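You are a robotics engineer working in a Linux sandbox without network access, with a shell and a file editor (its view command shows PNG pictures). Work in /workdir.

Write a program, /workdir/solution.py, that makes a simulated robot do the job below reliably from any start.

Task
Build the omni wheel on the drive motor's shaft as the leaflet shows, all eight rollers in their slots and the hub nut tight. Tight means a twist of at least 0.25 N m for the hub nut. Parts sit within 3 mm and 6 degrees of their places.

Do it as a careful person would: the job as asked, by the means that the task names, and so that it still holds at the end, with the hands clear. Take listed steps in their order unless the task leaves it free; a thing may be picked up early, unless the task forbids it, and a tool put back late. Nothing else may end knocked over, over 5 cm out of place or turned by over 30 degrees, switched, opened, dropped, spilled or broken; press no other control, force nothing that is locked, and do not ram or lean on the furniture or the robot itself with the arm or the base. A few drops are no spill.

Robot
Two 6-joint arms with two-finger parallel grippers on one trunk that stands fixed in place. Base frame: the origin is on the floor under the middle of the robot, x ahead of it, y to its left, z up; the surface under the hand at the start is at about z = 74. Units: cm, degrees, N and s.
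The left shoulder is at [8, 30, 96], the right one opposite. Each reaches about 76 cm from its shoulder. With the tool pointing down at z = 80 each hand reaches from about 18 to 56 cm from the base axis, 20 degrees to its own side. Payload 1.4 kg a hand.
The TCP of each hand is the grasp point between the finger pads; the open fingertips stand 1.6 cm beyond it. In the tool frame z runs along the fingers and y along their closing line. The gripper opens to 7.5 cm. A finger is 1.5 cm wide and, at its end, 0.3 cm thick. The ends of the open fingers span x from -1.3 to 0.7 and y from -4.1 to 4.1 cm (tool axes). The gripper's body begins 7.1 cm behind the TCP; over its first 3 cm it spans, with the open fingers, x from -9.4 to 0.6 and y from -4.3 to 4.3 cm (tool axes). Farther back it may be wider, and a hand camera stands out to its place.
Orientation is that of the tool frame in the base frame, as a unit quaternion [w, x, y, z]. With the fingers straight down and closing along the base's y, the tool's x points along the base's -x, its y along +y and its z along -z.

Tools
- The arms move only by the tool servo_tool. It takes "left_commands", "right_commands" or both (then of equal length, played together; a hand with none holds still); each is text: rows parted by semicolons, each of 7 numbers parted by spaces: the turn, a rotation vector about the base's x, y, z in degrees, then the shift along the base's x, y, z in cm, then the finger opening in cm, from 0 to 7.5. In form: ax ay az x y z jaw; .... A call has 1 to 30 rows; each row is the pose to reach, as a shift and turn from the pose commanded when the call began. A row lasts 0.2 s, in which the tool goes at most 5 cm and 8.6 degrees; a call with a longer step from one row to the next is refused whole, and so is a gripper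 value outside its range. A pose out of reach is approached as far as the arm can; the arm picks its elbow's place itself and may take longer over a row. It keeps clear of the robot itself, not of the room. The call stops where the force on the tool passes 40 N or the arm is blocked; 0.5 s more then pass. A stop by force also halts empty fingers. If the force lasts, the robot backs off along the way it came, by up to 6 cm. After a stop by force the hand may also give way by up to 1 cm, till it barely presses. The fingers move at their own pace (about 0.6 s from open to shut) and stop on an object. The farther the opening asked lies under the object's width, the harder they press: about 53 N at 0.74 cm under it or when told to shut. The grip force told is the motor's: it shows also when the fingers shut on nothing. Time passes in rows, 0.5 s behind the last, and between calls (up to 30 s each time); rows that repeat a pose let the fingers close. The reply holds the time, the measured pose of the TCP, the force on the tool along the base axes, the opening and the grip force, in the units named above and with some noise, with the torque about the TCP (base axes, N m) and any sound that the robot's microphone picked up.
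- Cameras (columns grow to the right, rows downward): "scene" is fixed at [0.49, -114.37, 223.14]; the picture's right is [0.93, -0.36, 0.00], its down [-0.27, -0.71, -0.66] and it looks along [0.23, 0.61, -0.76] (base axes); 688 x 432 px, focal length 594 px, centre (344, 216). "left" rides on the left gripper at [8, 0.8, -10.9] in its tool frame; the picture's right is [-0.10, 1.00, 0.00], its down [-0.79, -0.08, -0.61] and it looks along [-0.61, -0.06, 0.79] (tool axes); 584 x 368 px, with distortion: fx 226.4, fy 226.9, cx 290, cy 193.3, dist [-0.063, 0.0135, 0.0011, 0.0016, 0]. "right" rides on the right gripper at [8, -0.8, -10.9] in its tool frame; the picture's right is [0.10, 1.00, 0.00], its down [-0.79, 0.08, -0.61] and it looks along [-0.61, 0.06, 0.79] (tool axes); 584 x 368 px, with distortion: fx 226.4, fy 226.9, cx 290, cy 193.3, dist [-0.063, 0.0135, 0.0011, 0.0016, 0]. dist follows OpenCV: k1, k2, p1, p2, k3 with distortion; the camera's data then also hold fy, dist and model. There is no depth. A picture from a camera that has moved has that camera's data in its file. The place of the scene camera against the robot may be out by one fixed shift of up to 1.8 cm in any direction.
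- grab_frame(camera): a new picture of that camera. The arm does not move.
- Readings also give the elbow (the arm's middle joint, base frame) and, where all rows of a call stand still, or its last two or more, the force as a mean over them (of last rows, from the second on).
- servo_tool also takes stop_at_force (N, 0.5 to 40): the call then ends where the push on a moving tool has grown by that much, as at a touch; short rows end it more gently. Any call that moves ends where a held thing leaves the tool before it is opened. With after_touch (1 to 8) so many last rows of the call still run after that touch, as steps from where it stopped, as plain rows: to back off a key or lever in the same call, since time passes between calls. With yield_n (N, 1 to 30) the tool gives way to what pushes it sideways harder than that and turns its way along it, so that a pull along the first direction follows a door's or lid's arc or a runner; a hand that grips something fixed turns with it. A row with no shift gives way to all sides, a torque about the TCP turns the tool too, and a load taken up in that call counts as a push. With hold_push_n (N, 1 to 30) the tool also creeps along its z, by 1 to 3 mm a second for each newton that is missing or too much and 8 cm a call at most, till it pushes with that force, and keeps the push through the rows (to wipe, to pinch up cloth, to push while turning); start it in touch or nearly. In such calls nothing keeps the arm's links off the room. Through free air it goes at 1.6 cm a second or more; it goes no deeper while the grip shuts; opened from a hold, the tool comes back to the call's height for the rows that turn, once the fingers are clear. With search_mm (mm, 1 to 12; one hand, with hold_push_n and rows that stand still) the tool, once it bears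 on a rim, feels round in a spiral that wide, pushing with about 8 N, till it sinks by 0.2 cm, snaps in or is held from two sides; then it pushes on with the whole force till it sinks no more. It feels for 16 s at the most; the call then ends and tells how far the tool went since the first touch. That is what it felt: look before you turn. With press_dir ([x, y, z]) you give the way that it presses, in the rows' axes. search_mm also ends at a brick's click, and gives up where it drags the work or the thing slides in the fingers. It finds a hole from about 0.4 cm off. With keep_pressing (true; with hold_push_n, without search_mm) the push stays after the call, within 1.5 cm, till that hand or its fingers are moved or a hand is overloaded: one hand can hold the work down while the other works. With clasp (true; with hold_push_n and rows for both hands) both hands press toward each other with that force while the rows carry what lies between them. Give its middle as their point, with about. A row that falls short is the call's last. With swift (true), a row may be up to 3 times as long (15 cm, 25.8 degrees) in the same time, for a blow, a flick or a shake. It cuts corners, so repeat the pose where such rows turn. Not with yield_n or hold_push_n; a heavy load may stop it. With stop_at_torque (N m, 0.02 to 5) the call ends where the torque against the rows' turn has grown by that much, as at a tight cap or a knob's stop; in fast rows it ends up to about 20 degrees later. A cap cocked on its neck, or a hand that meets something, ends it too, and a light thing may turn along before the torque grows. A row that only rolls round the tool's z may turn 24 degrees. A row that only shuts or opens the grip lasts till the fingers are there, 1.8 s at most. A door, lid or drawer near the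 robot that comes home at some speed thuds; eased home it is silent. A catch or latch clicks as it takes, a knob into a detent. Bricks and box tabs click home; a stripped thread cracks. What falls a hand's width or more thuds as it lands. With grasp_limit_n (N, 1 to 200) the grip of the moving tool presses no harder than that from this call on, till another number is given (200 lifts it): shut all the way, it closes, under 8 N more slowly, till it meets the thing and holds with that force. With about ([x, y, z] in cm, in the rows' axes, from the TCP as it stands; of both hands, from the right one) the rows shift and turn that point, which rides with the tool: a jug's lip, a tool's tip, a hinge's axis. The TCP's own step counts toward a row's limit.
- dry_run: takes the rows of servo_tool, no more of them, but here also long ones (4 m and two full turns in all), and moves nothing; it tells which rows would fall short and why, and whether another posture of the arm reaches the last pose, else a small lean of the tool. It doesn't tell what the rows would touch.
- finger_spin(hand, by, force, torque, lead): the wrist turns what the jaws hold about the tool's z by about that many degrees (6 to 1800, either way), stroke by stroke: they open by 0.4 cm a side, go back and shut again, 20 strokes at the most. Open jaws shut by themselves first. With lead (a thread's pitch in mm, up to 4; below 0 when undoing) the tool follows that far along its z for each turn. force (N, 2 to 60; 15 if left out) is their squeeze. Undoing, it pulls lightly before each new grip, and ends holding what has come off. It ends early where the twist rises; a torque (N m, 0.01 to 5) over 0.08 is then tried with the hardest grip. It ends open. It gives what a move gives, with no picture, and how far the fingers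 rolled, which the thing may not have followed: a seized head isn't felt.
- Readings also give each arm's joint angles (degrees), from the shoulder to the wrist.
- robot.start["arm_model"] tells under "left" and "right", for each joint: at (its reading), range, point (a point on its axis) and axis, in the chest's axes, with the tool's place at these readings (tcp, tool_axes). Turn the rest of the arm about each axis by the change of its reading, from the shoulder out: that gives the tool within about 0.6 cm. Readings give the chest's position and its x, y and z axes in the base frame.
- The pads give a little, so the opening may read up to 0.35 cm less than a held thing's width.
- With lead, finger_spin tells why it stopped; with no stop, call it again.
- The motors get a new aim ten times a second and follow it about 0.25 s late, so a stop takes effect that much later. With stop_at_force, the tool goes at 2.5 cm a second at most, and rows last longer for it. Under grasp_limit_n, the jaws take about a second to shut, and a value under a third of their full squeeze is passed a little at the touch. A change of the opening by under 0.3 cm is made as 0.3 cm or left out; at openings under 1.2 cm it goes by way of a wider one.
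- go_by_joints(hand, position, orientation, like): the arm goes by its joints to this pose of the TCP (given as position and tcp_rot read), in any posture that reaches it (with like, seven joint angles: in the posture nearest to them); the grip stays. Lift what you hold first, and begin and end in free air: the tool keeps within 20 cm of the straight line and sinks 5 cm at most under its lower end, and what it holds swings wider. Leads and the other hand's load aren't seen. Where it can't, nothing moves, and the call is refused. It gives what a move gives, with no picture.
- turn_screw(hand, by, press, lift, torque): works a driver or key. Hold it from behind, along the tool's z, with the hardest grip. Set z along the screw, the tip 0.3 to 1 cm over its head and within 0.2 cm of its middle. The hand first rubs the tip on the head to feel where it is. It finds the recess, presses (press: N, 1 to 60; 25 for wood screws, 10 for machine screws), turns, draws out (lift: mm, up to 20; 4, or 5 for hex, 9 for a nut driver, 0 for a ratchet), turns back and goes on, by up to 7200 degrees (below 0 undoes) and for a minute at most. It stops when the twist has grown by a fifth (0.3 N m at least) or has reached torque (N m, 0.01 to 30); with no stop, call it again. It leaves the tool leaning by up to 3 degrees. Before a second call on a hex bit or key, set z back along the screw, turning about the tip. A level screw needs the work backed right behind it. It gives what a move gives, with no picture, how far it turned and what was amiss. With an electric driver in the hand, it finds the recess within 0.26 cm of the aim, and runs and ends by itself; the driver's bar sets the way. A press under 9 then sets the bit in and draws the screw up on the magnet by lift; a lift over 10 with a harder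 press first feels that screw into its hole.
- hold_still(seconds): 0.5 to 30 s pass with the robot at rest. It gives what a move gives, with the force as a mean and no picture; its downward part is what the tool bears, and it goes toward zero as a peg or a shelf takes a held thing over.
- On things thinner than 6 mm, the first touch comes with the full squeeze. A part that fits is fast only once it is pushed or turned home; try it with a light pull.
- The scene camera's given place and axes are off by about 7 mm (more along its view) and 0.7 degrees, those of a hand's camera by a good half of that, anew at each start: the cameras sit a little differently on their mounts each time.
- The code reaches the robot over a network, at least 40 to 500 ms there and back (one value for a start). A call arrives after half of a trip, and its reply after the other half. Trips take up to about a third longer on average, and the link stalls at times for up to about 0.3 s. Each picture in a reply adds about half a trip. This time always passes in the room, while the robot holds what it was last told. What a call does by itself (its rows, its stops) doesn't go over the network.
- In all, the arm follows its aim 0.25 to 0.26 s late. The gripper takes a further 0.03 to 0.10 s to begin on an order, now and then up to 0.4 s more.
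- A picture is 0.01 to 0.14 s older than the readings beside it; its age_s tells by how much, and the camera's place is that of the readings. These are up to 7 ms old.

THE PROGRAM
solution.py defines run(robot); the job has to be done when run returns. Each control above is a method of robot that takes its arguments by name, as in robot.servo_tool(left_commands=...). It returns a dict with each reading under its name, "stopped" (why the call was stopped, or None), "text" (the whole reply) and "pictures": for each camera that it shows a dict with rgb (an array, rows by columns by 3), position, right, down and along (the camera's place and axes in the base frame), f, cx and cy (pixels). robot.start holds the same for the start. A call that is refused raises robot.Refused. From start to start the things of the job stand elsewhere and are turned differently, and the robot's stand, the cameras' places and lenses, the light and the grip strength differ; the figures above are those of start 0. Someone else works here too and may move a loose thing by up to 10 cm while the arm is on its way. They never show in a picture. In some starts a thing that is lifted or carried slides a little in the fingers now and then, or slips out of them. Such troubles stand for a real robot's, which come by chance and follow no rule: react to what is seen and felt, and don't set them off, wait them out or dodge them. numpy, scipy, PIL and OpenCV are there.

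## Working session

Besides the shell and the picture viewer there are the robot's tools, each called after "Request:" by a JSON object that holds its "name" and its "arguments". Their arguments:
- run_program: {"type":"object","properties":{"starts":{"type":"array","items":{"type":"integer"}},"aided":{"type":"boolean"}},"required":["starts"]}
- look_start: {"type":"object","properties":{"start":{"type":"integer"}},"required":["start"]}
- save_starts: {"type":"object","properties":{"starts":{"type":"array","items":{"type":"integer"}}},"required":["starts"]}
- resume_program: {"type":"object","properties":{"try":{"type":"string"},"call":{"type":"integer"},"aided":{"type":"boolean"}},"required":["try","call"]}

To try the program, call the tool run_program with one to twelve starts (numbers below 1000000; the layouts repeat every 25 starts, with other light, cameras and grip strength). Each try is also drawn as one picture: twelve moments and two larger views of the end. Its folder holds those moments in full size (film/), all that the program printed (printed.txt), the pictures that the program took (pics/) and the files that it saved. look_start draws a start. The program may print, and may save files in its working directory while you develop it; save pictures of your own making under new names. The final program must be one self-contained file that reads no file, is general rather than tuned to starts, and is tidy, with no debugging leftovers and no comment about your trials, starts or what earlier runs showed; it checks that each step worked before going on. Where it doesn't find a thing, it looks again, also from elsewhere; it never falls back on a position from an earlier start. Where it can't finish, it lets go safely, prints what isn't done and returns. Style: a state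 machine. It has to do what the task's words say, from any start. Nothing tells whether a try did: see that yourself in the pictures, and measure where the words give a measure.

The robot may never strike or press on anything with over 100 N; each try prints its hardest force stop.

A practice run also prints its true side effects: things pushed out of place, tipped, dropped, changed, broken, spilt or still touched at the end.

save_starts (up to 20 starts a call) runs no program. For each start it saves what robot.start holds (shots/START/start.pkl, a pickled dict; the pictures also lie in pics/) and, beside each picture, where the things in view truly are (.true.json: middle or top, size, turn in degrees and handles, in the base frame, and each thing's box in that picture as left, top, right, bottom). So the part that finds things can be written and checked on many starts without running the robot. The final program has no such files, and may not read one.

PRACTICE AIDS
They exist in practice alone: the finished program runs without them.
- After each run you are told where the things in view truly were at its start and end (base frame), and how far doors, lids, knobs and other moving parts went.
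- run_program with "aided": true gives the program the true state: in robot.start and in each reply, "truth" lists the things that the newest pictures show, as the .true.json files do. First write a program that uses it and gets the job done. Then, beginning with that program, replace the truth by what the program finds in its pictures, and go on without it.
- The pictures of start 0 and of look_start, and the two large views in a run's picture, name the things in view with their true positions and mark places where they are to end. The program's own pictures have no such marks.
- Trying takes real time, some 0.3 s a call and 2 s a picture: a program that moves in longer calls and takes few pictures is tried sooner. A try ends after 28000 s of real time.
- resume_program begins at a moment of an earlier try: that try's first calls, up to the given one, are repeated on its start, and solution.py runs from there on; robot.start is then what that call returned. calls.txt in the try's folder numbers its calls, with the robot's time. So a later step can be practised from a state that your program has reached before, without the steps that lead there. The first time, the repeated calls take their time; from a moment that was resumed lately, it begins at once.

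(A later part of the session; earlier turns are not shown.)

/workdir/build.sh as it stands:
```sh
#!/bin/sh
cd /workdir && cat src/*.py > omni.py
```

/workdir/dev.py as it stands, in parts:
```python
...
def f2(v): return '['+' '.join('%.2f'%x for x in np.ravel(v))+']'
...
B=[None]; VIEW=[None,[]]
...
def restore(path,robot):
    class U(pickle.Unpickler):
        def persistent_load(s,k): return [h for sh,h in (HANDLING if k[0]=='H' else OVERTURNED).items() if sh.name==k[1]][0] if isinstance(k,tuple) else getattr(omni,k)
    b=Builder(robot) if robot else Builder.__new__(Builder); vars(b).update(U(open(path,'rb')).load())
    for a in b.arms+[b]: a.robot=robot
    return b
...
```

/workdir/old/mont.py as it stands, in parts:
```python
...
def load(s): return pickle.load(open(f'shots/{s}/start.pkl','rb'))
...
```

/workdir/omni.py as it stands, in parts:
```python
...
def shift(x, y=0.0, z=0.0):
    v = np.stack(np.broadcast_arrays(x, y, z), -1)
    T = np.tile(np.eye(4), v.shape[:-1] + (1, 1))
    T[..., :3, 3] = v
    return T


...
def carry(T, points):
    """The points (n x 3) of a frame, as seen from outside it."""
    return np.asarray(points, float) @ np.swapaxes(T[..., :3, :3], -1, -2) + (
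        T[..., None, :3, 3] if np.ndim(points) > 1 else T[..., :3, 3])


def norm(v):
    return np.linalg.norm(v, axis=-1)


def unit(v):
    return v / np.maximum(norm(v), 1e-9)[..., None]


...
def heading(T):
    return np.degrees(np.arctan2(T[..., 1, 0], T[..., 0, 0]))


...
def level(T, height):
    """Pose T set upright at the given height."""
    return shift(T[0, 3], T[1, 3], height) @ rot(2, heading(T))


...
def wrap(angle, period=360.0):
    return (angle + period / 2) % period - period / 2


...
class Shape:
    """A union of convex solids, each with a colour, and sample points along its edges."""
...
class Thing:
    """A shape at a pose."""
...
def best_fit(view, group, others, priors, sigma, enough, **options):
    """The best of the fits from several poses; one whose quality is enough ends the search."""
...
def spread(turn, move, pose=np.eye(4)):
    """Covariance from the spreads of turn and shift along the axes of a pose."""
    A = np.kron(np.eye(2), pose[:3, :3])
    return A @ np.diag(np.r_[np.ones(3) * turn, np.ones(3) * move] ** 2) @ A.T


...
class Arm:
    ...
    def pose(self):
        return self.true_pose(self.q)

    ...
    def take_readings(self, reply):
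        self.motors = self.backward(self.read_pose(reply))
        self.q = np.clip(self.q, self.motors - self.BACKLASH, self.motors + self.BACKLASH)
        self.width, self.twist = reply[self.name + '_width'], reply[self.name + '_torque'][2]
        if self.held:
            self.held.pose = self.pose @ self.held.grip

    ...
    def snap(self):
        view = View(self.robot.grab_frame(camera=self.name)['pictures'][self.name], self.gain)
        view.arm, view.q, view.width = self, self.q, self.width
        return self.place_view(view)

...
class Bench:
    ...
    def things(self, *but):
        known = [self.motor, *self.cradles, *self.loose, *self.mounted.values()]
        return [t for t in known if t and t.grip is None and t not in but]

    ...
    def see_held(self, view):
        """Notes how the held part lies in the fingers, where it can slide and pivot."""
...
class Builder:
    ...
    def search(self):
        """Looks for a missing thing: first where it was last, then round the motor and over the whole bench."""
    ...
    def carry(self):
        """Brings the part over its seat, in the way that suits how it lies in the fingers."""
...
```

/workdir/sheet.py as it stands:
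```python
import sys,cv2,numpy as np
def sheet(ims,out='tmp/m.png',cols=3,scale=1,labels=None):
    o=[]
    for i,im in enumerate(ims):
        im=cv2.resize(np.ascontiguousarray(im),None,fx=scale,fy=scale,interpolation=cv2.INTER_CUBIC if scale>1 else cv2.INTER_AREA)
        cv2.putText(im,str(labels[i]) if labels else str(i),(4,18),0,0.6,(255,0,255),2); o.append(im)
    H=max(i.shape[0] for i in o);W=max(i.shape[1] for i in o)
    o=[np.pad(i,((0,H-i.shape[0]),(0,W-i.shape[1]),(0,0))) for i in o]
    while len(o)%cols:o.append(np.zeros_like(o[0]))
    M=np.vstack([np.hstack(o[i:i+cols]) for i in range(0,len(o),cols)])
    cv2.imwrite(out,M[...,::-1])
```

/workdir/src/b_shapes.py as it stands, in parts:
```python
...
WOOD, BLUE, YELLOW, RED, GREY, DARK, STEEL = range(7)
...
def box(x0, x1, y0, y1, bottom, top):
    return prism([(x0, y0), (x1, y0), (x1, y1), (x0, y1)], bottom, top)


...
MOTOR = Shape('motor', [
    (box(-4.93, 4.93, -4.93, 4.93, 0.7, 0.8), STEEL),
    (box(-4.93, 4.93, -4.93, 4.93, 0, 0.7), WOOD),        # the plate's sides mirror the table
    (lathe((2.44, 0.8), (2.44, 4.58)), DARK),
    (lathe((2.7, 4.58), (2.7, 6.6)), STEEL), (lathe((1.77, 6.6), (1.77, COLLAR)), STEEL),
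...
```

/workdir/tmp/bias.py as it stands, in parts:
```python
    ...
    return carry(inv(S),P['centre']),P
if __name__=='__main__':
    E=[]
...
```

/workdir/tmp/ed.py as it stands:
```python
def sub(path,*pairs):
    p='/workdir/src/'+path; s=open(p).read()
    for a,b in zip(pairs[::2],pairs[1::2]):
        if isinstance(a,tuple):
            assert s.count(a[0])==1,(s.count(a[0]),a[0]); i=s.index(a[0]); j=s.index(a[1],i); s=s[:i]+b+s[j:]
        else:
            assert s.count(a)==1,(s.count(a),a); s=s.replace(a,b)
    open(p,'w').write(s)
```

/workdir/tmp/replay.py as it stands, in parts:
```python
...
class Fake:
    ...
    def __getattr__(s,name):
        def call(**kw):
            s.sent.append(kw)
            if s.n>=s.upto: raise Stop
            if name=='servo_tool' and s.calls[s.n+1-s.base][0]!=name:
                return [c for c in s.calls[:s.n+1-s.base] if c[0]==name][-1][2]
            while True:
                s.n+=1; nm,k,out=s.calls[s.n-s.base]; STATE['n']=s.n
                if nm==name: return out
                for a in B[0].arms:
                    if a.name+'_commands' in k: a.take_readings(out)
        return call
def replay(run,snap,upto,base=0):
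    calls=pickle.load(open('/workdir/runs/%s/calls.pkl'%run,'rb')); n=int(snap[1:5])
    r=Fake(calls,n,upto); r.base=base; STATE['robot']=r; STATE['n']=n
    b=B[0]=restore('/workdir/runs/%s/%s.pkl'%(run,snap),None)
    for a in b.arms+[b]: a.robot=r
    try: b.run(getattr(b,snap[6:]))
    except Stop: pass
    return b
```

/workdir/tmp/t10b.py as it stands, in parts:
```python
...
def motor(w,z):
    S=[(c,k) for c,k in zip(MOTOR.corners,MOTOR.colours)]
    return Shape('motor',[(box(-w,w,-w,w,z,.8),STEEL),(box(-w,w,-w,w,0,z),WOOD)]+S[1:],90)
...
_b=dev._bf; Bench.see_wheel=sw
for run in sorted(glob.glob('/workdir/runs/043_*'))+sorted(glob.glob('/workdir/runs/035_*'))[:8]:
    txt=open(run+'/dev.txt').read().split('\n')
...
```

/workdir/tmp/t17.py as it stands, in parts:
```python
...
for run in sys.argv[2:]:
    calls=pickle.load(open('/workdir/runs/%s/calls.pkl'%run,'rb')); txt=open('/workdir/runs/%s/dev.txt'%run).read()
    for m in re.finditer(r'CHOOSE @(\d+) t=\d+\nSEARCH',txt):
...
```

```bash
cd /workdir && ls runs/045_start127 | head -80 | tr '\n' ' '; sed -n 1,110p runs/045_start127/dev.txt | cut -c1-170; cat dbg.py
```

```text
calls.pkl calls.txt dev.txt film film.png pics printed.txt s0040_choose.pkl s0048_carry.pkl s0058_seat.pkl s0124_recover.pkl s0133_choose.pkl s0144_carry.pkl s0154_seat.pkl s0167_choose.pkl s0179_carry.pkl s0181_seat.pkl s0198_choose.pkl s0213_carry.pkl s0215_seat.pkl s0229_choose.pkl s0238_carry.pkl s0240_seat.pkl s0260_choose.pkl s0274_carry.pkl s0276_seat.pkl s0299_choose.pkl s0317_carry.pkl s0319_seat.pkl s0349_choose.pkl s0364_carry.pkl s0366_seat.pkl s0394_choose.pkl s0409_carry.pkl s0411_seat.pkl s0424_choose.pkl s0437_carry.pkl s0439_seat.pkl s0461_choose.pkl s0463_choose.pkl s0472_carry.pkl s0474_seat.pkl s0497_choose.pkl s0501_recover.pkl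 s0503_choose.pkl s0507_choose.pkl s0516_carry.pkl s0518_seat.pkl s0533_choose.pkl s0676_firm_up.pkl s0687_choose.pkl s0693_choose.pkl solution.py v0004.jpg v0006.jpg v0008.jpg v0010.jpg v0013.jpg v0015.jpg v0017.jpg v0019.jpg v0021.jpg v0023.jpg v0025.jpg v0027.jpg v0029.jpg v0032.jpg v0034.jpg v0036.jpg v0038.jpg v0040.jpg v0042.jpg v0044.jpg v0048.jpg v0050.jpg v0052.jpg v0058.jpg v0060.jpg v0062.jpg v0064.jpg SURVEY @0 t=0
  motor [44.60 14.86 74.00] -0.8
  cradle [38.64 49.11 74.00] 77.4
  cradle [56.78 -14.83 74.00] 94.9
  slotted half [46.46 30.00 74.00] 73.9
  cover [25.57 6.05 74.00] -1.1
  hub nut [37.63 6.27 74.00] 8.2
 err [-0.29 0.14 0.74 -0.98 0.28 -1.24 0.19 0.03 0.63 0.02 0.00 0.03] [0.71 -0.16 -0.40]
 err [-1.20 0.85 0.92 -1.58 2.66 2.68 -0.19 -0.03 0.65 0.04 0.19 -0.21] [-0.19 0.15 0.03]
CHOOSE @40 t=84
 job left slotted half [46.46 30.00 74.00] -> half cost 0.0 lean 15 roll 0
FETCH @40 t=84
   sweep 41 f[-2.2, 0.3, -0.1] w4.19 tw0.04
   fit 42 slotted half q0.86 n289 e250 b0.01 [0.02 0.45 0.05 -0.36 -0.02 0.05] 
   glide 43 f[0.2, 0.0, 1.0] w4.19 tw-0.01
   fit 44 slotted half q0.87 n304 e260 b-0.01 [0.01 0.08 0.03 -0.06 0.06 0.01] 
   trim 44 f[0.2, 0.0, 1.0] w4.19 tw-0.01
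   glide 45 f[0.0, 0.7, 0.9] w4.19 tw0.03
   trim 45 f[0.0, 0.7, 0.9] w4.19 tw0.03
   shut 46 f[-1.8, 0.6, 3.0] w2.51 tw0.00
   glide 47 f[0.2, -0.3, -1.8] w2.51 tw0.01
   fit 48 slotted half q0.88 n294 e216 b0.05 [-0.03 0.51 0.13 -0.00 0.08 0.01] 
CARRY @48 t=103
   sweep 49 off[0.18 0.18 6.23] rot[0.31 0.35 0.96] f[1.2, -1.1, -0.4] w2.51 tw0.01
   fit 50 slotted half q0.81 n292 e178 b-0.05 [-0.04 0.40 -0.04 -0.13 0.02 -0.00] 
   fit 50 motor q0.64 n58 e40 b0.38 [-0.24 -0.05 -0.07 0.11 0.19 -0.05] 
   => seen off[-0.04 -0.05 6.28] rot[0.51 0.80 1.00] f[1.2, -1.1, -0.4] w2.51 tw0.01
   glide 51 off[-0.12 -0.07 5.37] rot[0.33 0.22 -0.18] f[2.4, -1.2, -1.1] w2.51 tw0.05
   fit 52 slotted half q0.83 n292 e197 b-0.10 [-0.09 0.08 0.00 -0.00 0.00 0.00] 
   fit 52 motor q0.59 n46 e7 b0.05 [0.30 -0.14 -0.07 1.01 -0.08 0.18] 
   => seen off[-1.10 0.06 5.20] rot[-0.06 0.42 -0.11] f[2.4, -1.2, -1.1] w2.51 tw0.05
   glide 53 off[-0.39 -0.05 5.22] rot[0.05 0.90 -0.20] f[-2.3, 0.6, -1.2] w2.51 tw0.01
   trim 57 off[0.07 0.05 5.48] rot[-0.31 0.44 0.09] f[-0.8, 0.1, -1.4] w2.51 tw0.03
   fit 58 slotted half q0.81 n293 e186 b-0.10 [0.07 -0.01 0.02 0.00 -0.00 0.00] 
   fit 58 motor q0.67 n52 e9 b0.19 [-0.12 -0.10 -0.07 -0.01 -0.10 -0.06] 
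   => seen off[0.10 0.12 5.55] rot[-0.13 0.53 0.19] f[-0.8, 0.1, -1.4] w2.51 tw0.03
SEAT @58 t=119
   glide 59 off[-0.29 0.18 5.01] rot[-3.87 -4.99 -0.15] f[-0.9, 0.5, 6.9] w2.51 tw0.01
   fit 60 slotted half q0.78 n286 e180 b-0.05 [-0.00 -0.15 0.02 0.01 -0.00 -0.00] 
   fit 60 motor q0.76 n55 e10 b-0.01 [0.46 0.44 -0.02 -0.01 0.02 0.09] 
   => seen off[-0.37 0.27 4.91] rot[-4.32 -5.59 -0.11] f[-0.9, 0.5, 6.9] w2.51 tw0.01
   glide 61 off[-0.21 0.25 4.81] rot[-4.39 -5.00 -0.23] f[-4.8, 1.9, 8.3] w2.51 tw0.00
   trim 61 off[-0.21 0.25 4.81] rot[-4.39 -5.00 -0.23] f[-4.8, 1.9, 8.3] w2.51 tw0.00
   fit 62 slotted half q0.81 n288 e183 b-0.05 [-0.00 0.05 -0.03 -0.00 -0.00 -0.00] 
   fit 62 motor q0.72 n57 e11 b-0.04 [0.10 -0.09 0.08 0.09 0.01 -0.07] 
   => seen off[-0.28 0.26 4.88] rot[-4.50 -4.86 -0.33] f[-4.8, 1.9, 8.3] w2.51 tw0.00
   glide 63 off[-0.27 0.27 4.86] rot[-4.46 -4.85 -0.14] f[-3.7, 0.5, 11.0] w2.51 tw-0.04
   trim 63 off[-0.27 0.27 4.86] rot[-4.46 -4.85 -0.14] f[-3.7, 0.5, 11.0] w2.51 tw-0.04
   fit 64 slotted half q0.80 n287 e191 b-0.07 [-0.00 0.00 0.05 -0.00 0.00 0.01] 
   fit 64 motor q0.69 n57 e6 b-0.07 [-0.08 0.07 -0.20 -0.05 0.05 -0.03] 
   => seen off[-0.25 0.21 4.90] rot[-4.38 -4.93 0.11] f[-3.7, 0.5, 11.0] w2.51 tw-0.04
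   glide 65 off[-0.20 0.21 4.91] rot[-4.40 -4.97 0.45] f[-3.8, 0.9, 12.3] w2.51 tw-0.03
   trim 65 off[-0.20 0.21 4.91] rot[-4.40 -4.97 0.45] f[-3.8, 0.9, 12.3] w2.51 tw-0.03
   dip 66 off[-0.22 0.21 4.81] rot[-4.36 -4.84 0.46] f[-5.1, 2.0, 17.1] w2.51 tw-0.04
   bear 67 off[1.27 -0.83 5.04] rot[-3.94 -5.55 -0.19] f[-3.5, 1.2, 16.5] w2.51 tw0.00
   ENTER False
   relax 68 off[1.35 -0.86 5.26] rot[-3.96 -5.62 -0.18] f[-0.5, 0.6, 3.8] w2.51 tw0.04
   glide 69 off[1.27 -0.83 5.15] rot[-4.16 -6.18 -0.19] f[-2.2, 2.1, 15.7] w2.51 tw0.03
   glide 70 off[1.30 -0.79 5.15] rot[1.93 -8.59 0.42] f[-1.6, 0.0, 9.6] w2.51 tw0.01
   fit 71 slotted half q0.69 n295 e163 b0.03 [0.04 -0.01 0.08 0.00 0.00 -0.00] 
   fit 71 motor q0.60 n88 e12 b0.03 [-0.56 -0.60 0.41 0.04 0.08 -0.09] 
   => seen off[1.40 -1.00 5.21] rot[2.49 -8.00 0.03] f[-1.6, 0.0, 9.6] w2.51 tw0.01
   glide 72 off[1.26 -0.95 5.20] rot[1.90 -7.66 0.13] f[-0.1, -1.9, 13.0] w2.51 tw0.03
   trim 72 off[1.26 -0.95 5.20] rot[1.90 -7.66 0.13] f[-0.1, -1.9, 13.0] w2.51 tw0.03
   fit 73 slotted half q0.70 n295 e163 b-0.02 [0.01 -0.06 0.01 -0.00 -0.00 0.01] 
   fit 73 motor q0.63 n89 e13 b0.05 [0.17 -0.27 0.04 -0.11 0.07 -0.00] 
   => seen off[1.43 -0.98 5.20] rot[1.74 -7.45 0.10] f[-0.1, -1.9, 13.0] w2.51 tw0.03
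   glide 74 off[1.38 -0.95 5.19] rot[1.51 -7.31 0.16] f[0.5, -2.2, 15.4] w2.51 tw-0.03
   trim 74 off[1.38 -0.95 5.19] rot[1.51 -7.31 0.16] f[0.5, -2.2, 15.4] w2.51 tw-0.03
   fit 75 slotted half q0.70 n296 e163 b-0.03 [0.02 0.01 0.02 -0.00 0.00 0.00] 
   fit 75 motor q0.63 n87 e16 b0.11 [0.06 0.04 0.01 -0.02 0.04 -0.02] 
   => seen off[1.38 -0.98 5.21] rot[1.46 -7.34 0.17] f[0.5, -2.2, 15.4] w2.51 tw-0.03
   glide 76 off[1.35 -0.95 5.20] rot[1.36 -7.61 0.23] f[0.2, -0.5, 14.8] w2.51 tw0.00
   trim 76 off[1.35 -0.95 5.20] rot[1.36 -7.61 0.23] f[0.2, -0.5, 14.8] w2.51 tw0.00
   dip 77 off[1.42 -0.97 5.10] rot[1.49 -7.35 0.30] f[-2.3, -0.7, 20.4] w2.51 tw0.02
   bear 78 off[1.57 -0.94 5.00] rot[-0.15 -5.59 -0.14] f[-3.6, -1.8, 18.6] w2.51 tw0.07
   ENTER False
   relax 79 off[1.60 -1.08 5.25] rot[-0.57 -5.81 -0.29] f[-1.7, 0.0, 4.4] w2.51 tw0.00
   glide 80 off[1.53 -1.09 5.09] rot[-0.84 -6.21 -0.35] f[-2.9, 1.2, 19.2] w2.51 tw-0.06
   glide 81 off[1.54 -0.94 5.47] rot[-6.50 -8.62 -0.23] f[1.1, -0.9, 8.0] w2.51 tw0.00
   fit 82 slotted half q0.71 n293 e167 b-0.12 [0.10 1.46 -0.24 -0.06 0.00 -0.00] 
   fit 82 motor q0.60 n95 e4 b-0.02 [-0.14 0.62 0.11 0.07 -0.04 0.14] 
   => seen off[1.26 -0.94 5.34] rot[-6.29 -7.76 -0.55] f[1.1, -0.9, 8.0] w2.51 tw0.00
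   glide 83 off[1.20 -0.87 5.15] rot[-6.19 -7.58 -0.57] f[-1.8, 0.1, 15.4] w2.51 tw-0.01
   trim 83 off[1.20 -0.87 5.15] rot[-6.19 -7.58 -0.57] f[-1.8, 0.1, 15.4] w2.51 tw-0.01
   fit 84 slotted half q0.70 n292 e163 b-0.12 [-0.01 0.01 -0.00 -0.00 0.00 -0.00] 
   fit 84 motor q0.58 n95 e2 b-0.14 [-0.10 -0.04 -0.18 -0.10 0.05 -0.12] 
   => seen off[1.31 -0.94 5.27] rot[-6.09 -7.54 -0.39] f[-1.8, 0.1, 15.4] w2.51 tw-0.01
   glide 85 off[1.28 -0.92 5.26] rot[-6.06 -7.52 -0.41] f[-1.4, -0.3, 15.8] w2.51 tw0.00
   trim 85 off[1.28 -0.92 5.26] rot[-6.06 -7.52 -0.41] f[-1.4, -0.3, 15.8] w2.51 tw0.00
   fit 86 slotted half q0.70 n293 e161 b-0.09 [0.02 0.10 -0.01 0.00 -0.00 -0.01] 
   fit 86 motor q0.59 n98 e6 b-0.15 [0.34 0.00 -0.07 -0.04 -0.04 0.02] 
   => seen off[1.33 -0.81 5.23] rot[-6.38 -7.44 -0.33] f[-1.4, -0.3, 15.8] w2.51 tw0.00
   glide 87 off[1.33 -0.75 5.22] rot[-6.28 -7.46 -0.31] f[-3.1, 0.0, 17.1] w2.51 tw0.02
   trim 87 off[1.33 -0.75 5.22] rot[-6.28 -7.46 -0.31] f[-3.1, 0.0, 17.1] w2.51 tw0.02
   dip 88 off[1.37 -0.75 5.12] rot[-6.19 -7.37 -0.29] f[-4.5, 0.8, 23.1] w2.51 tw0.03
   bear 89 off[1.58 -0.82 5.00] rot[-3.85 -5.76 -0.10] f[-3.9, 1.1, 19.9] w2.51 tw0.03
   ENTER False
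   relax 90 off[1.69 -0.86 5.27] rot[-3.94 -6.01 -0.10] f[0.3, -0.4, 7.4] w2.51 tw0.03
   glide 91 off[1.60 -0.81 5.07] rot[-4.14 -6.70 -0.09] f[-3.3, 0.5, 20.2] w2.51 tw0.07
   glide 92 off[1.60 -0.68 5.10] rot[2.04 -8.93 0.35] f[-1.5, -0.8, 17.7] w2.51 tw0.00
   fit 93 slotted half q0.74 n292 e179 b-0.02 [0.17 1.28 -0.01 -0.05 0.01 0.00] 
   fit 93 motor q0.61 n91 e9 b-0.07 [-0.16 -0.29 0.03 0.13 0.05 -0.05] 
   => seen off[1.48 -0.75 5.14] rot[2.34 -7.36 0.25] f[-1.5, -0.8, 17.7] w2.51 tw0.00
   glide 94 off[1.43 -0.79 5.19] rot[2.14 -7.79 0.24] f[-3.0, -0.5, 18.2] w2.51 tw0.03
   trim 94 off[1.43 -0.79 5.19] rot[2.14 -7.79 0.24] f[-3.0, -0.5, 18.2] w2.51 tw0.03
   fit 95 slotted half q0.75 n291 e184 b0.01 [0.03 -0.01 -0.01 0.00 -0.00 -0.00] 
   fit 95 motor q0.59 n91 e3 b-0.13 [0.01 -0.06 0.24 -0.03 -0.03 0.02] 
   => seen off[1.47 -0.76 5.16] rot[2.14 -7.74 -0.01] f[-3.0, -0.5, 18.2] w2.51 tw0.03
   glide 96 off[1.43 -0.79 5.13] rot[2.09 -7.83 -0.03] f[-1.2, -0.6, 19.8] w2.51 tw0.02
from omni import *
import omni,pickle,json,time
from sheet import sheet
np.set_printoptions(precision=2,suppress=True,linewidth=200)
def draw(view,fits=(),scale=2,alpha=1.3):
    im=cv2.resize(cv2.convertScaleAbs(view.rgb,alpha=alpha),None,fx=scale,fy=scale,interpolation=cv2.INTER_CUBIC)
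    for f in fits:
        if not hasattr(f,'points') or len(f.points)<8: continue
        for u,s in zip(view.project(carry(f.pose,f.points)),f.signed):
            cv2.circle(im,tuple(int(round(x*8)) for x in (u+.5)*scale-.5),6,(255,0,0) if s else (0,255,0),-1,cv2.LINE_AA,3)
    return im
def truth(s):
    tr={}
    for c in('scene','left','right'):
        for t in json.load(open(f'/workdir/shots/{s%25}/pics/000_{c}.true.json'))['things']: tr[(t['name'],round(t['centre'][0]),round(t['centre'][1]))]=t
    return list(tr.values())
class Replay:
    """feeds logged replies back"""
        s.C=pickle.load(open(path,'rb')); s.start=s.C[0][2]; s.n=0; s.Refused=RuntimeError
    def __getattr__(s,name):
        def call(**kw):
            s.n+=1
            while s.C[s.n][0]!=name: s.n+=1
            return s.C[s.n][2]
        return call
def logged_views(path,upto=41):
    """survey views of a run, calibrated"""
    C=pickle.load(open(path,'rb'))
    class R: start=C[0][2]
    b=Builder(R); views=[]; last=None
    for n,(name,kw,out) in enumerate(C[:upto+1]):
        if name=='servo_tool': last=out
        if name=='grab_frame':
            a=b.arms[kw['camera']=='right']; a.take_readings(last)
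            class G:
                def grab_frame(camera): return out
            a.robot=G; views.append(a.snap()); views[-1].n=n
            if len(views) in(4,8): a.calibrate_camera(views[-4:])
    return b,views
```

```bash
cd /workdir/tmp && cat > half_views.py <<'EOF'
"""all views with the half held near the motor, with the motor's pose as the seated half shows it"""
from replay import *
import glob,re
def half_views(run):
    calls=pickle.load(open('/workdir/runs/%s/calls.pkl'%run,'rb'))
    txt=open('/workdir/runs/%s/dev.txt'%run).read()
    rel=re.search(r'RELEASE @(\d+)',txt)
    if not rel: return []
    rel=int(rel[1]); out=[]
    starts=[int(x) for x in re.findall(r'CARRY @(\d+)',txt) if int(x)<rel]
    ends=[int(x) for x in re.findall(r'(?:RECOVER|RELEASE) @(\d+)',txt)]
    for n in starts:
        end=min(e for e in ends if e>n)
        b=restore('/workdir/runs/%s/s%04d_carry.pkl'%(run,n),None); B[0]=b; arm=b.job.arm
        for k in range(n+1,end+1):
            name,kw,o=calls[k]
            if name=='servo_tool' and arm.name+'_commands' in kw: arm.take_readings(o)
            if name=='grab_frame':
                class G:
                    def grab_frame(camera): return o
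                arm.robot=G; v=Arm.snap(arm); v.n=k; b.bench.see_held(v); arm.robot=None
                out.append(dict(run=run,n=k,view=v,arm=arm.name,held=arm.held.pose.copy(),prior=b.bench.motor.pose.copy(),others=[(t.shape.name,t.pose.copy()) for t in b.bench.things(b.bench.motor)]))
    home=out[-1]
    out=[o for o in out if o['arm']==home['arm']]
    for o in out:
        h=heading(o['prior']); o['true']=shift(*home['held'][:2,3],home['held'][2,3]-COLLAR)@rot(2,h+wrap(heading(home['held'])-h,90))
        v=o['view']; v.fingers=None; v.arm=None; v.rgb=v.rgb.astype(np.float16)
    return out
if __name__=='__main__':
    omni.best_fit=dev._bf
    D=[]
    for r in sorted(glob.glob('/workdir/runs/04[35]_*'))+sorted(glob.glob('/workdir/runs/035_*')):
        try: d=half_views(os.path.basename(r))
        except Exception as e: print(r,repr(e)); continue
        if len(d)>12: d=d[:6]+d[-6:]
        print(r[-12:],len(d),[round(o['held'][2,3]-o['true'][2,3]-COLLAR,1) for o in d],flush=True); D+=d
    pickle.dump(D,open('half_views.pkl','wb'))
EOF
time python half_views.py
```

```text
043_start100 6 [np.float64(6.9), np.float64(5.7), np.float64(5.8), np.float64(3.2), np.float64(3.3), np.float64(-0.0)]
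/workdir/runs/043_start101 error("OpenCV(4.12.0) /io/opencv/modules/core/src/convert_scale.dispatch.cpp:100: error: (-215:Assertion failed) func != 0 in function 'convertScaleAbs'\n")
/workdir/runs/043_start102 error("OpenCV(4.12.0) /io/opencv/modules/core/src/convert_scale.dispatch.cpp:100: error: (-215:Assertion failed) func != 0 in function 'convertScaleAbs'\n")
/workdir/runs/043_start103 error("OpenCV(4.12.0) /io/opencv/modules/core/src/convert_scale.dispatch.cpp:100: error: (-215:Assertion failed) func != 0 in function 'convertScaleAbs'\n")
/workdir/runs/043_start104 error("OpenCV(4.12.0) /io/opencv/modules/core/src/convert_scale.dispatch.cpp:100: error: (-215:Assertion failed) func != 0 in function 'convertScaleAbs'\n")
/workdir/runs/043_start105 error("OpenCV(4.12.0) /io/opencv/modules/core/src/convert_scale.dispatch.cpp:100: error: (-215:Assertion failed) func != 0 in function 'convertScaleAbs'\n")
/workdir/runs/043_start106 error("OpenCV(4.12.0) /io/opencv/modules/core/src/convert_scale.dispatch.cpp:100: error: (-215:Assertion failed) func != 0 in function 'convertScaleAbs'\n")
/workdir/runs/043_start107 error("OpenCV(4.12.0) /io/opencv/modules/core/src/convert_scale.dispatch.cpp:100: error: (-215:Assertion failed) func != 0 in function 'convertScaleAbs'\n")
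/workdir/runs/043_start108 error("OpenCV(4.12.0) /io/opencv/modules/core/src/convert_scale.dispatch.cpp:100: error: (-215:Assertion failed) func != 0 in function 'convertScaleAbs'\n")
/workdir/runs/043_start109 error("OpenCV(4.12.0) /io/opencv/modules/core/src/convert_scale.dispatch.cpp:100: error: (-215:Assertion failed) func != 0 in function 'convertScaleAbs'\n")
/workdir/runs/043_start111 error("OpenCV(4.12.0) /io/opencv/modules/core/src/convert_scale.dispatch.cpp:100: error: (-215:Assertion failed) func != 0 in function 'convertScaleAbs'\n")
/workdir/runs/043_start113 error("OpenCV(4.12.0) /io/opencv/modules/core/src/convert_scale.dispatch.cpp:100: error: (-215:Assertion failed) func != 0 in function 'convertScaleAbs'\n")
/workdir/runs/045_start110 error("OpenCV(4.12.0) /io/opencv/modules/core/src/convert_scale.dispatch.cpp:100: error: (-215:Assertion failed) func != 0 in function 'convertScaleAbs'\n")
/workdir/runs/045_start112 error("OpenCV(4.12.0) /io/opencv/modules/core/src/convert_scale.dispatch.cpp:100: error: (-215:Assertion failed) func != 0 in function 'convertScaleAbs'\n")
/workdir/runs/045_start114 error("OpenCV(4.12.0) /io/opencv/modules/core/src/convert_scale.dispatch.cpp:100: error: (-215:Assertion failed) func != 0 in function 'convertScaleAbs'\n")
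/workdir/runs/045_start115 error("OpenCV(4.12.0) /io/opencv/modules/core/src/convert_scale.dispatch.cpp:100: error: (-215:Assertion failed) func != 0 in function 'convertScaleAbs'\n")
/workdir/runs/045_start116 error("OpenCV(4.12.0) /io/opencv/modules/core/src/convert_scale.dispatch.cpp:100: error: (-215:Assertion failed) func != 0 in function 'convertScaleAbs'\n")
/workdir/runs/045_start117 error("OpenCV(4.12.0) /io/opencv/modules/core/src/convert_scale.dispatch.cpp:100: error: (-215:Assertion failed) func != 0 in function 'convertScaleAbs'\n")
/workdir/runs/045_start118 error("OpenCV(4.12.0) /io/opencv/modules/core/src/convert_scale.dispatch.cpp:100: error: (-215:Assertion failed) func != 0 in function 'convertScaleAbs'\n")
/workdir/runs/045_start119 error("OpenCV(4.12.0) /io/opencv/modules/core/src/convert_scale.dispatch.cpp:100: error: (-215:Assertion failed) func != 0 in function 'convertScaleAbs'\n")
/workdir/runs/045_start120 error("OpenCV(4.12.0) /io/opencv/modules/core/src/convert_scale.dispatch.cpp:100: error: (-215:Assertion failed) func != 0 in function 'convertScaleAbs'\n")
/workdir/runs/045_start121 error("OpenCV(4.12.0) /io/opencv/modules/core/src/convert_scale.dispatch.cpp:100: error: (-215:Assertion failed) func != 0 in function 'convertScaleAbs'\n")
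/workdir/runs/045_start122 error("OpenCV(4.12.0) /io/opencv/modules/core/src/convert_scale.dispatch.cpp:100: error: (-215:Assertion failed) func != 0 in function 'convertScaleAbs'\n")
/workdir/runs/045_start127 error("OpenCV(4.12.0) /io/opencv/modules/core/src/convert_scale.dispatch.cpp:100: error: (-215:Assertion failed) func != 0 in function 'convertScaleAbs'\n")
/workdir/runs/035_start12 error("OpenCV(4.12.0) /io/opencv/modules/core/src/convert_scale.dispatch.cpp:100: error: (-215:Assertion failed) func != 0 in function 'convertScaleAbs'\n")
/workdir/runs/035_start14 error("OpenCV(4.12.0) /io/opencv/modules/core/src/convert_scale.dispatch.cpp:100: error: (-215:Assertion failed) func != 0 in function 'convertScaleAbs'\n")
/workdir/runs/035_start15 error("OpenCV(4.12.0) /io/opencv/modules/core/src/convert_scale.dispatch.cpp:100: error: (-215:Assertion failed) func != 0 in function 'convertScaleAbs'\n")
/workdir/runs/035_start19 error("OpenCV(4.12.0) /io/opencv/modules/core/src/convert_scale.dispatch.cpp:100: error: (-215:Assertion failed) func != 0 in function 'convertScaleAbs'\n")
/workdir/runs/035_start20 error("OpenCV(4.12.0) /io/opencv/modules/core/src/convert_scale.dispatch.cpp:100: error: (-215:Assertion failed) func != 0 in function 'convertScaleAbs'\n")
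/workdir/runs/035_start21 error("OpenCV(4.12.0) /io/opencv/modules/core/src/convert_scale.dispatch.cpp:100: error: (-215:Assertion failed) func != 0 in function 'convertScaleAbs'\n")
/workdir/runs/035_start22 error("OpenCV(4.12.0) /io/opencv/modules/core/src/convert_scale.dispatch.cpp:100: error: (-215:Assertion failed) func != 0 in function 'convertScaleAbs'\n")
/workdir/runs/035_start24 error("OpenCV(4.12.0) /io/opencv/modules/core/src/convert_scale.dispatch.cpp:100: error: (-215:Assertion failed) func != 0 in function 'convertScaleAbs'\n")
real	0m6.248s
user	0m4.659s
sys	0m2.499s
```

```bash
cd /workdir/tmp && sed -i 's/v.fingers=None; v.arm=None; v.rgb=v.rgb.astype(np.float16)/v.fingers=None; v.arm=None; v.rgb=v.rgb.astype(np.float16); VIEW[0]=None/; s/\[round(o\[.held.\]\[2,3\]-o\[.true.\]\[2,3\]-COLLAR,1) for o in d\]/f2([o["held"][2,3]-o["true"][2,3]-COLLAR for o in d])/' half_views.py && time python half_views.py; ls -la half_views.pkl
```

```text
043_start100 6 [6.93 5.73 5.76 3.18 3.34 -0.00]
043_start101 5 [5.95 5.58 5.52 3.23 -0.00]
043_start102 5 [6.05 5.44 5.47 3.31 -0.00]
043_start103 4 [5.79 5.43 3.34 -0.00]
043_start104 5 [5.53 5.10 5.28 3.16 -0.00]
043_start105 6 [5.90 5.21 5.27 5.48 3.07 -0.00]
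043_start106 6 [6.18 5.31 5.49 5.52 3.21 -0.00]
043_start107 7 [5.88 5.44 5.75 5.88 4.59 3.12 -0.00]
043_start108 10 [6.65 5.87 5.60 3.12 3.23 3.30 3.14 3.16 3.41 -0.00]
043_start109 12 [5.72 5.35 5.45 5.70 3.05 3.31 3.55 3.45 3.47 -0.04 -0.02 -0.00]
043_start111 5 [6.41 5.28 5.98 3.27 -0.00]
043_start113 6 [6.35 5.32 5.68 3.44 0.02 -0.00]
045_start110 8 [5.82 5.25 5.96 5.68 2.97 3.04 3.55 -0.00]
045_start112 7 [6.63 5.95 5.62 3.13 3.38 3.54 -0.00]
045_start114 12 [6.94 5.39 5.19 6.07 5.28 5.14 5.18 5.05 3.10 3.10 3.14 -0.00]
045_start115 7 [6.26 5.37 5.79 3.35 3.63 3.65 -0.00]
045_start116 6 [5.83 5.60 5.74 3.53 3.30 -0.00]
045_start117 7 [6.93 5.27 5.84 3.05 3.42 3.67 -0.00]
045_start118 6 [5.29 5.38 5.53 3.14 3.13 -0.00]
045_start119 6 [5.97 5.30 5.77 5.80 3.45 -0.00]
045_start120 5 [5.96 5.54 5.60 3.17 -0.00]
045_start121 8 [7.85 6.22 5.58 5.73 2.77 3.17 3.58 -0.00]
045_start122 8 [6.24 5.62 5.57 5.58 3.01 3.18 3.48 -0.00]
045_start127 7 [7.24 5.64 5.70 6.02 3.33 3.35 -0.00]
/035_start12 8 [6.71 5.48 5.93 5.66 4.48 3.26 3.44 -0.00]
/035_start14 7 [6.14 5.23 5.51 5.79 3.36 0.06 -0.00]
/035_start15 10 [6.47 5.34 5.82 6.05 3.40 3.46 3.42 3.40 3.26 -0.00]
/035_start19 7 [5.77 5.25 5.28 6.02 3.10 3.34 -0.00]
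/035_start20 5 [6.14 5.50 5.44 3.21 -0.00]
/035_start21 10 [6.58 5.69 5.73 5.75 2.69 3.02 -0.05 -0.08 -0.02 -0.00]
/035_start22 7 [5.99 6.04 5.07 5.69 2.94 3.18 -0.00]
/035_start24 12 [6.88 5.44 5.21 5.61 2.80 3.10 3.06 3.06 3.06 -0.09 -0.07 -0.00]
-rw-r--r-- 1 agent agent 445608861 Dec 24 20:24 half_views.pkl
real	1m7.997s
user	2m9.103s
sys	0m1.615s
```

```bash
cd /workdir/tmp && cat > t20.py <<'EOF'
from replay import *
omni.best_fit=dev._bf; best_fit=dev._bf
D=pickle.load(open('half_views.pkl','rb'))
SH={s.name:s for s in (HALF,COVER,NUT,ROLLER,CRADLE,MOTOR)}
BODY=[(c,k) for c,k in zip(MOTOR.corners,MOTOR.colours)][2:]
def m(*plate): return Shape('motor',list(plate)+BODY,90)
def sq(w,a,b): return box(-w,w,-w,w,a,b)
V={'cur':MOTOR,'old':m((sq(5,0,.8),STEEL)),'thin':m((sq(4.93,.76,.8),STEEL)),'thin5':m((sq(4.98,.76,.8),STEEL)),'old93':m((sq(4.93,0,.8),STEEL))}
def strategy(name,view,t,others,prior):
    sig=spread([.5,.5,2],[.6,.6,.25])
    if name=='first': return best_fit(view,[t],others,[prior,*SIDESTEPS@prior],sig,GOOD_FIT)
    if name=='all': return best_fit(view,[t],others,[prior,*SIDESTEPS@prior],sig,1)
    if name=='one': return best_fit(view,[t],others,[prior],sig,1)
if __name__=='__main__':
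  rng=np.random.default_rng(0); noise=rng.normal(size=(len(D),3))*[.35,.35,.15]
  for key in sys.argv[1:]:
    vn,st=key.split(':'); R=[]
    for d,nz in zip(D,noise):
        v=d['view']; v.rgb=v.rgb.astype(np.float32)
        others=[Thing(SH[n],p) for n,p in d['others']]
        prior=level(shift(*nz)@d['true'],TABLE); t=Thing(V[vn],prior)
        f=strategy(st,v,t,others,prior)
        e=carry(f.pose,[0,0,COLLAR+2.5])-carry(d['true'],[0,0,COLLAR+2.5]); away=unit((d['true'][:3,3]-v.eye)*[1,1,0])
        R.append((d['held'][2,3]-d['true'][2,3]-COLLAR,e@away,e@np.cross(UP,away),e[2],f.quality,f.evidence,f.seen,f.bias))
    R=np.array(R); np.save('R_%s_%s.npy'%(vn,st),R)
    for nm,sel in (('hover',R[:,0]>4.4),('poised',(R[:,0]>1)&(R[:,0]<=4.4)),('home',R[:,0]<=1)):
        r=R[sel]; print(key,nm,len(r),'median',f2(np.median(r[:,1:],0)),'sd',f2(r[:,1:4].std(0)),'bad>.3: %d >.5: %d'%((norm(r[:,1:3])>.3).sum(),(norm(r[:,1:3])>.5).sum()),'lowq',(r[:,4]<.45).sum(),flush=True)
EOF
(OMP_NUM_THREADS=1 python t20.py cur:first old:first thin:first > a.txt &  OMP_NUM_THREADS=1 python t20.py thin5:first old93:first > b.txt; wait); cat a.txt b.txt
```

```text
cur:first hover 118 median [0.19 0.07 0.14 0.78 47.69 65.05 0.17] sd [0.38 0.13 0.15] bad>.3: 48 >.5: 27 lowq 0
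cur:first poised 71 median [0.10 0.02 0.24 0.90 46.37 66.55 0.08] sd [0.25 0.11 0.13] bad>.3: 4 >.5: 4 lowq 0
cur:first home 41 median [0.01 0.02 -0.04 0.89 39.87 80.42 -0.03] sd [0.08 0.05 0.09] bad>.3: 0 >.5: 0 lowq 0
old:first hover 118 median [0.24 0.07 -0.02 0.73 63.14 83.36 -0.13] sd [0.18 0.13 0.15] bad>.3: 52 >.5: 14 lowq 0
old:first poised 71 median [0.22 0.02 0.07 0.77 53.68 90.76 -0.14] sd [0.19 0.11 0.12] bad>.3: 32 >.5: 4 lowq 0
old:first home 41 median [0.11 0.02 -0.16 0.71 44.46 105.16 -0.39] sd [0.18 0.05 0.09] bad>.3: 12 >.5: 0 lowq 0
thin:first hover 118 median [0.12 0.07 0.19 0.82 65.10 104.76 0.12] sd [0.16 0.13 0.17] bad>.3: 26 >.5: 3 lowq 0
thin:first poised 71 median [-0.03 0.04 0.36 0.93 67.41 106.31 -0.42] sd [0.17 0.11 0.19] bad>.3: 5 >.5: 2 lowq 0
thin:first home 41 median [-0.21 0.02 0.21 0.92 67.47 126.06 -0.77] sd [0.11 0.05 0.08] bad>.3: 9 >.5: 2 lowq 0
thin5:first hover 118 median [0.19 0.07 0.09 0.85 68.11 105.09 -0.11] sd [0.16 0.13 0.15] bad>.3: 40 >.5: 6 lowq 0
thin5:first poised 71 median [0.09 0.03 0.21 0.94 67.20 109.51 -0.49] sd [0.17 0.11 0.17] bad>.3: 14 >.5: 1 lowq 0
thin5:first home 41 median [-0.09 0.01 0.02 0.94 66.81 126.61 -0.69] sd [0.10 0.05 0.09] bad>.3: 2 >.5: 0 lowq 0
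old93:first hover 118 median [0.13 0.07 0.17 0.79 66.65 84.02 0.07] sd [0.18 0.13 0.15] bad>.3: 28 >.5: 4 lowq 0
old93:first poised 71 median [0.08 0.02 0.23 0.80 53.98 90.94 0.06] sd [0.18 0.11 0.10] bad>.3: 7 >.5: 3 lowq 0
old93:first home 41 median [-0.00 0.02 -0.12 0.76 43.36 106.36 -0.01] sd [0.18 0.06 0.11] bad>.3: 10 >.5: 1 lowq 0
```

```bash
cd /workdir && for r in runs/*; do if [ -f $r/dev.txt ] && grep -q "truth" $r/dev.txt; then echo -n "$(basename $r)[$(ls $r/s*_carry.pkl 2>/dev/null | wc -l)] "; fi; done; echo; du -sh runs; df -h . | tail -1
```

```text
015_start6[0] 016_start6[0] 017_start6[0] 019_start6[0] 020_start6[0] 021_start6[0] 022_start6[0] 024_start0[12] 024_start1[12] 024_start2[9] 025_start0[0] 026_start0[0] 027_start0[0] 028_start0[0] 029_start0[0] 030_start0[0] 031_start0[0] 032_start2[13] 032_start3[13] 032_start4[12] 032_start8[12] 033_start3[7] 035_start12[11] 035_start14[11] 035_start15[11] 035_start19[11] 035_start20[12] 035_start21[11] 035_start22[11] 035_start24[11] 036_start22[0] 037_start0[22] 037_start1[17] 037_start5[2] 037_start6[1] 038_start5[2] 039_start6[1] 040_start0[0] 041_start0[1] 042_start0[0] 
8.3G	runs
/dev/vda        252G   11G   71G  13% /
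```

```bash
cd /workdir/tmp && python - <<'EOF'
import pickle
C=pickle.load(open('/workdir/runs/035_start12/calls.pkl','rb'))
for k in range(48,54):
    if C[k][0]=='grab_frame':
        T=C[k][2]['truth']; T=T['things'] if isinstance(T,dict) else T
        print(k,[t for t in T if 'motor' in t['name'] or 'half' in t['name']])
EOF
cat /workdir/shots/12/pics/000_scene.true.json | head -c 1500
```

```text
50 [{'name': 'slotted wheel half', 'centre': [54.6, 28.0, 77.2], 'size': [13.3, 13.3, 2.8], 'yaw': 104.0, 'tilt': 1, 'foot_top_z': [75.6, 78.8]}]
52 [{'name': 'slotted wheel half', 'centre': [49.1, 9.4, 89.8], 'size': [13.3, 13.3, 2.8], 'yaw': 89.0, 'tilt': 0, 'foot_top_z': [88.3, 91.2]}]
{"time_s": 0.0, "things": [{"name": "slotted wheel half", "centre": [55.3, 28.1, 75.4], "size": [13.3, 13.3, 2.8], "yaw": 105.0, "tilt": 0, "foot_top_z": [74.0, 76.8], "box": [225, 171, 277, 214]}, {"name": "wheel cover", "centre": [40.7, -8.8, 74.9], "size": [13.3, 13.3, 1.8], "yaw": 53.0, "tilt": 0, "foot_top_z": [74.0, 75.8], "box": [365, 238, 420, 292]}, {"name": "roller", "centre": [37.9, 43.3, 76.1], "size": [4.3, 2.6, 2.6], "yaw": -72.0, "tilt": 15, "foot_top_z": [74.5, 77.7], "box": [171, 250, 189, 262]}, {"name": "roller", "centre": [42.3, 44.7, 76.1], "size": [4.3, 2.6, 2.6], "yaw": -72.0, "tilt": 15, "foot_top_z": [74.5, 77.7], "box": [169, 233, 187, 244]}, {"name": "roller", "centre": [46.6, 46.1, 76.1], "size": [4.3, 2.6, 2.6], "yaw": -72.0, "tilt": 15, "foot_top_z": [74.5, 77.7], "box": [166, 216, 184, 227]}, {"name": "roller", "centre": [51.0, 47.6, 76.1], "size": [4.3, 2.6, 2.6], "yaw": -72.0, "tilt": 15, "foot_top_z": [74.5, 77.7], "box": [164, 199, 181, 210]}, {"name": "roller", "centre": [44.7, -33.6, 76.1], "size": [4.3, 2.6, 2.6], "yaw": -64.0, "tilt": 15, "foot_top_z":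 [74.5, 77.7], "box": [487, 249, 503, 262]}, {"name": "roller", "centre": [48.8, -31.6, 76.1], "size": [4.3, 2.6, 2.6], "yaw": -64.0, "tilt": 15, "foot_top_z": [74.5, 77.7], "box": [479, 232, 495, 245]}, {"name": "roller", "centre": [53.0, -29.6, 76.1], "size": [4.3, 2.6, 2.6], "yaw": -64.0, "tilt": 15, "foot_top_z": [74.5, 77.7], "box": [471, 216, 487, 229]}, {"name": "roller", "centre": [
```

```bash
cd /workdir/tmp && cat > half_views2.py <<'EOF'
from half_views import *
omni.best_fit=dev._bf
D=[]
for r in sorted(glob.glob('/workdir/runs/0[23][24357]_*')):
    if not glob.glob(r+'/s*_carry.pkl') or 'truth' not in open(r+'/dev.txt').read(): continue
    try: d=half_views(os.path.basename(r))
    except Exception as e: print(r,repr(e)); continue
    if not d: continue
    C=pickle.load(open(r+'/calls.pkl','rb'))
    def half(n):
        T=C[n][2].get('truth') or []; T=T['things'] if isinstance(T,dict) else T
        H=[t for t in T if t['name']=='slotted wheel half']
        return np.array(H[0]['centre']) if H else None
    later=[half(n) for n in range(d[-1]['n']+1,d[-1]['n']+60) if n<len(C) and C[n][0]=='grab_frame']; later=[h for h in later if h is not None]
    if not later: continue
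    home=later[-1]; keep=[]
    for o in d:
        h=half(o['n'])
        if h is None: continue
        p=carry(o['held'],[0,0,1.4])-(h-home)-[0,0,1.4+COLLAR]
        o['kin']=o['true'].copy(); o['true'][:3,3]=p; keep.append(o)
    if len(keep)>12: keep=keep[:6]+keep[-6:]
    print(r[-12:],len(keep),' '.join(f2(o['true'][:3,3]-o['kin'][:3,3]) for o in keep[:1]+keep[-2:]),flush=True); D+=keep
pickle.dump(D,open('half_views2.pkl','wb'))
EOF
time python half_views2.py; sed -i "s/open('half_views.pkl','rb')/open(os.environ.get('SET','half_views.pkl'),'rb')/" t20.py; export SET=half_views2.pkl; (OMP_NUM_THREADS=1 python t20.py cur:first old:first thin:first > a.txt &  OMP_NUM_THREADS=1 python t20.py thin5:first old93:first > b.txt; wait); cat a.txt b.txt
```

```text
s/024_start0 8 [0.25 0.41 0.27] [0.22 0.17 0.11] [-0.01 0.01 -0.10]
s/024_start1 5 [0.24 0.15 0.04] [0.01 -0.01 0.06] [-0.02 0.00 -0.10]
s/024_start2 4 [0.27 0.12 0.10] [0.08 -0.04 0.14] [-0.02 0.01 -0.00]
s/032_start2 4 [0.24 0.17 0.11] [0.03 0.04 0.26] [0.01 0.01 0.10]
s/032_start3 5 [0.30 0.25 0.28] [0.12 0.06 0.29] [0.01 0.02 0.10]
s/032_start4 8 [0.32 0.30 0.00] [0.02 0.01 0.01] [-0.01 0.01 -0.10]
s/032_start8 8 [0.38 -0.23 0.23] [0.23 -0.09 0.21] [0.00 0.00 -0.10]
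/035_start12 8 [0.39 0.27 0.21] [0.14 0.02 0.23] [-0.01 0.01 -0.00]
/035_start14 7 [0.25 0.19 0.14] [-0.01 -0.08 0.06] [0.01 0.00 -0.00]
/035_start15 10 [0.67 -0.14 0.47] [0.06 -0.10 0.35] [0.01 0.01 -0.00]
/035_start19 7 [0.39 0.24 0.07] [0.11 0.05 0.14] [0.00 0.01 -0.10]
/035_start20 5 [0.29 0.21 0.14] [0.07 0.13 0.20] [-0.01 0.03 -0.00]
/035_start21 10 [-0.10 0.48 0.18] [0.00 0.15 -0.02] [-0.00 0.00 0.10]
/035_start22 7 [0.48 0.18 0.29] [0.05 -0.01 0.27] [0.02 0.09 0.10]
/035_start24 12 [0.41 0.05 0.18] [0.03 0.12 -0.07] [0.02 0.00 -0.00]
s/037_start0 6 [0.42 0.10 0.28] [0.23 0.07 0.24] [-0.01 -0.00 -0.10]
s/037_start1 6 [0.22 0.23 0.12] [-0.01 -0.00 0.08] [-0.02 0.02 -0.00]
cur:first hover 58 median [0.03 -0.02 -0.06 0.73 42.98 53.59 0.20] sd [0.44 0.04 0.08] bad>.3: 17 >.5: 17 lowq 0
cur:first poised 39 median [0.03 -0.00 0.00 0.89 45.66 63.43 0.07] sd [0.20 0.03 0.07] bad>.3: 1 >.5: 1 lowq 0
cur:first home 23 median [0.06 0.01 -0.01 0.88 39.17 75.72 -0.00] sd [0.45 0.03 0.08] bad>.3: 3 >.5: 3 lowq 0
old:first hover 58 median [0.06 0.01 -0.20 0.72 64.03 79.83 -0.16] sd [0.16 0.04 0.09] bad>.3: 1 >.5: 1 lowq 0
old:first poised 39 median [-0.00 -0.00 -0.09 0.72 55.95 92.06 -0.49] sd [0.14 0.03 0.15] bad>.3: 3 >.5: 0 lowq 0
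old:first home 23 median [0.07 0.01 -0.13 0.70 53.95 104.90 -0.56] sd [0.34 0.03 0.13] bad>.3: 5 >.5: 1 lowq 0
thin:first hover 58 median [-0.03 0.01 -0.02 0.82 65.58 106.76 0.15] sd [0.08 0.04 0.12] bad>.3: 0 >.5: 0 lowq 0
thin:first poised 39 median [-0.15 0.01 0.24 0.94 70.15 119.15 -0.54] sd [0.11 0.03 0.15] bad>.3: 1 >.5: 0 lowq 0
thin:first home 23 median [-0.20 0.01 0.23 0.92 68.80 130.25 -0.76] sd [0.09 0.03 0.12] bad>.3: 4 >.5: 0 lowq 0
thin5:first hover 58 median [0.01 0.01 -0.11 0.86 69.68 107.15 -0.12] sd [0.08 0.04 0.10] bad>.3: 0 >.5: 0 lowq 0
thin5:first poised 39 median [-0.04 0.01 0.06 0.94 73.63 119.91 -0.55] sd [0.11 0.03 0.14] bad>.3: 0 >.5: 0 lowq 0
thin5:first home 23 median [-0.07 0.00 0.06 0.94 70.96 131.23 -0.72] sd [0.07 0.03 0.11] bad>.3: 0 >.5: 0 lowq 0
old93:first hover 58 median [-0.05 0.01 -0.01 0.78 68.36 79.72 0.02] sd [0.18 0.04 0.10] bad>.3: 1 >.5: 1 lowq 0
old93:first poised 39 median [-0.05 -0.00 0.05 0.77 57.81 91.05 -0.20] sd [0.13 0.03 0.15] bad>.3: 1 >.5: 0 lowq 0
old93:first home 23 median [-0.01 0.01 -0.06 0.77 53.63 105.97 -0.19] sd [0.17 0.04 0.15] bad>.3: 4 >.5: 0 lowq 0
real	0m21.474s
user	0m32.972s
sys	0m2.538s
```

```bash
cd /workdir/tmp && cat > e1.py <<'EOF'
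from ed import sub
sub('b_shapes.py',"""    (box(-4.93, 4.93, -4.93, 4.93, 0.7, 0.8), STEEL),
    (box(-4.93, 4.93, -4.93, 4.93, 0, 0.7), WOOD),        # the plate's sides mirror the table
""","""    (box(-4.98, 4.98, -4.98, 4.98, 0.76, 0.8), STEEL),      # only the plate's top: its sides mirror the table
""")
EOF
python e1.py && ../build.sh && time python t14.py X
```

```text
X 100 cost 168 n 55 per 3.05 rms 0.05 (5) motor q 0.88 cradle q 0.90 0
X 101 cost 250 n 55 per 4.55 rms 0.13 (4) motor q 0.88 cradle q 0.92 0
X 102 cost 174 n 60 per 2.90 rms 0.06 (5) motor q 0.86 cradle q 0.89 0
X 103 cost 155 n 58 per 2.67 rms 0.11 (5) motor q 0.86 cradle q 0.91 0
X 104 cost 147 n 54 per 2.72 rms 0.08 (5) motor q 0.85 cradle q 0.86 0
X 105 cost 163 n 58 per 2.81 rms 0.15 (5) motor q 0.86 cradle q 0.89 0
X 106 cost 181 n 52 per 3.48 rms 0.16 (5) motor q 0.89 cradle q 0.92 0
X 107 cost 179 n 54 per 3.31 rms 0.11 (5) motor q 0.88 cradle q 0.90 0
X 108 cost 201 n 53 per 3.80 rms 0.10 (5) motor q 0.85 cradle q 0.90 0
X 109 cost 128 n 47 per 2.73 rms 0.07 (4) motor q 0.89 cradle q 0.93 0
X 111 cost 290 n 56 per 5.18 rms 0.20 (5) motor q 0.88 cradle q 0.91 0
X 113 cost 217 n 60 per 3.62 rms 0.07 (5) motor q 0.88 cradle q 0.91 0
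X mean [ 3.4  55.17  0.11]
real	2m22.922s
user	2m53.628s
sys	0m1.315s
```

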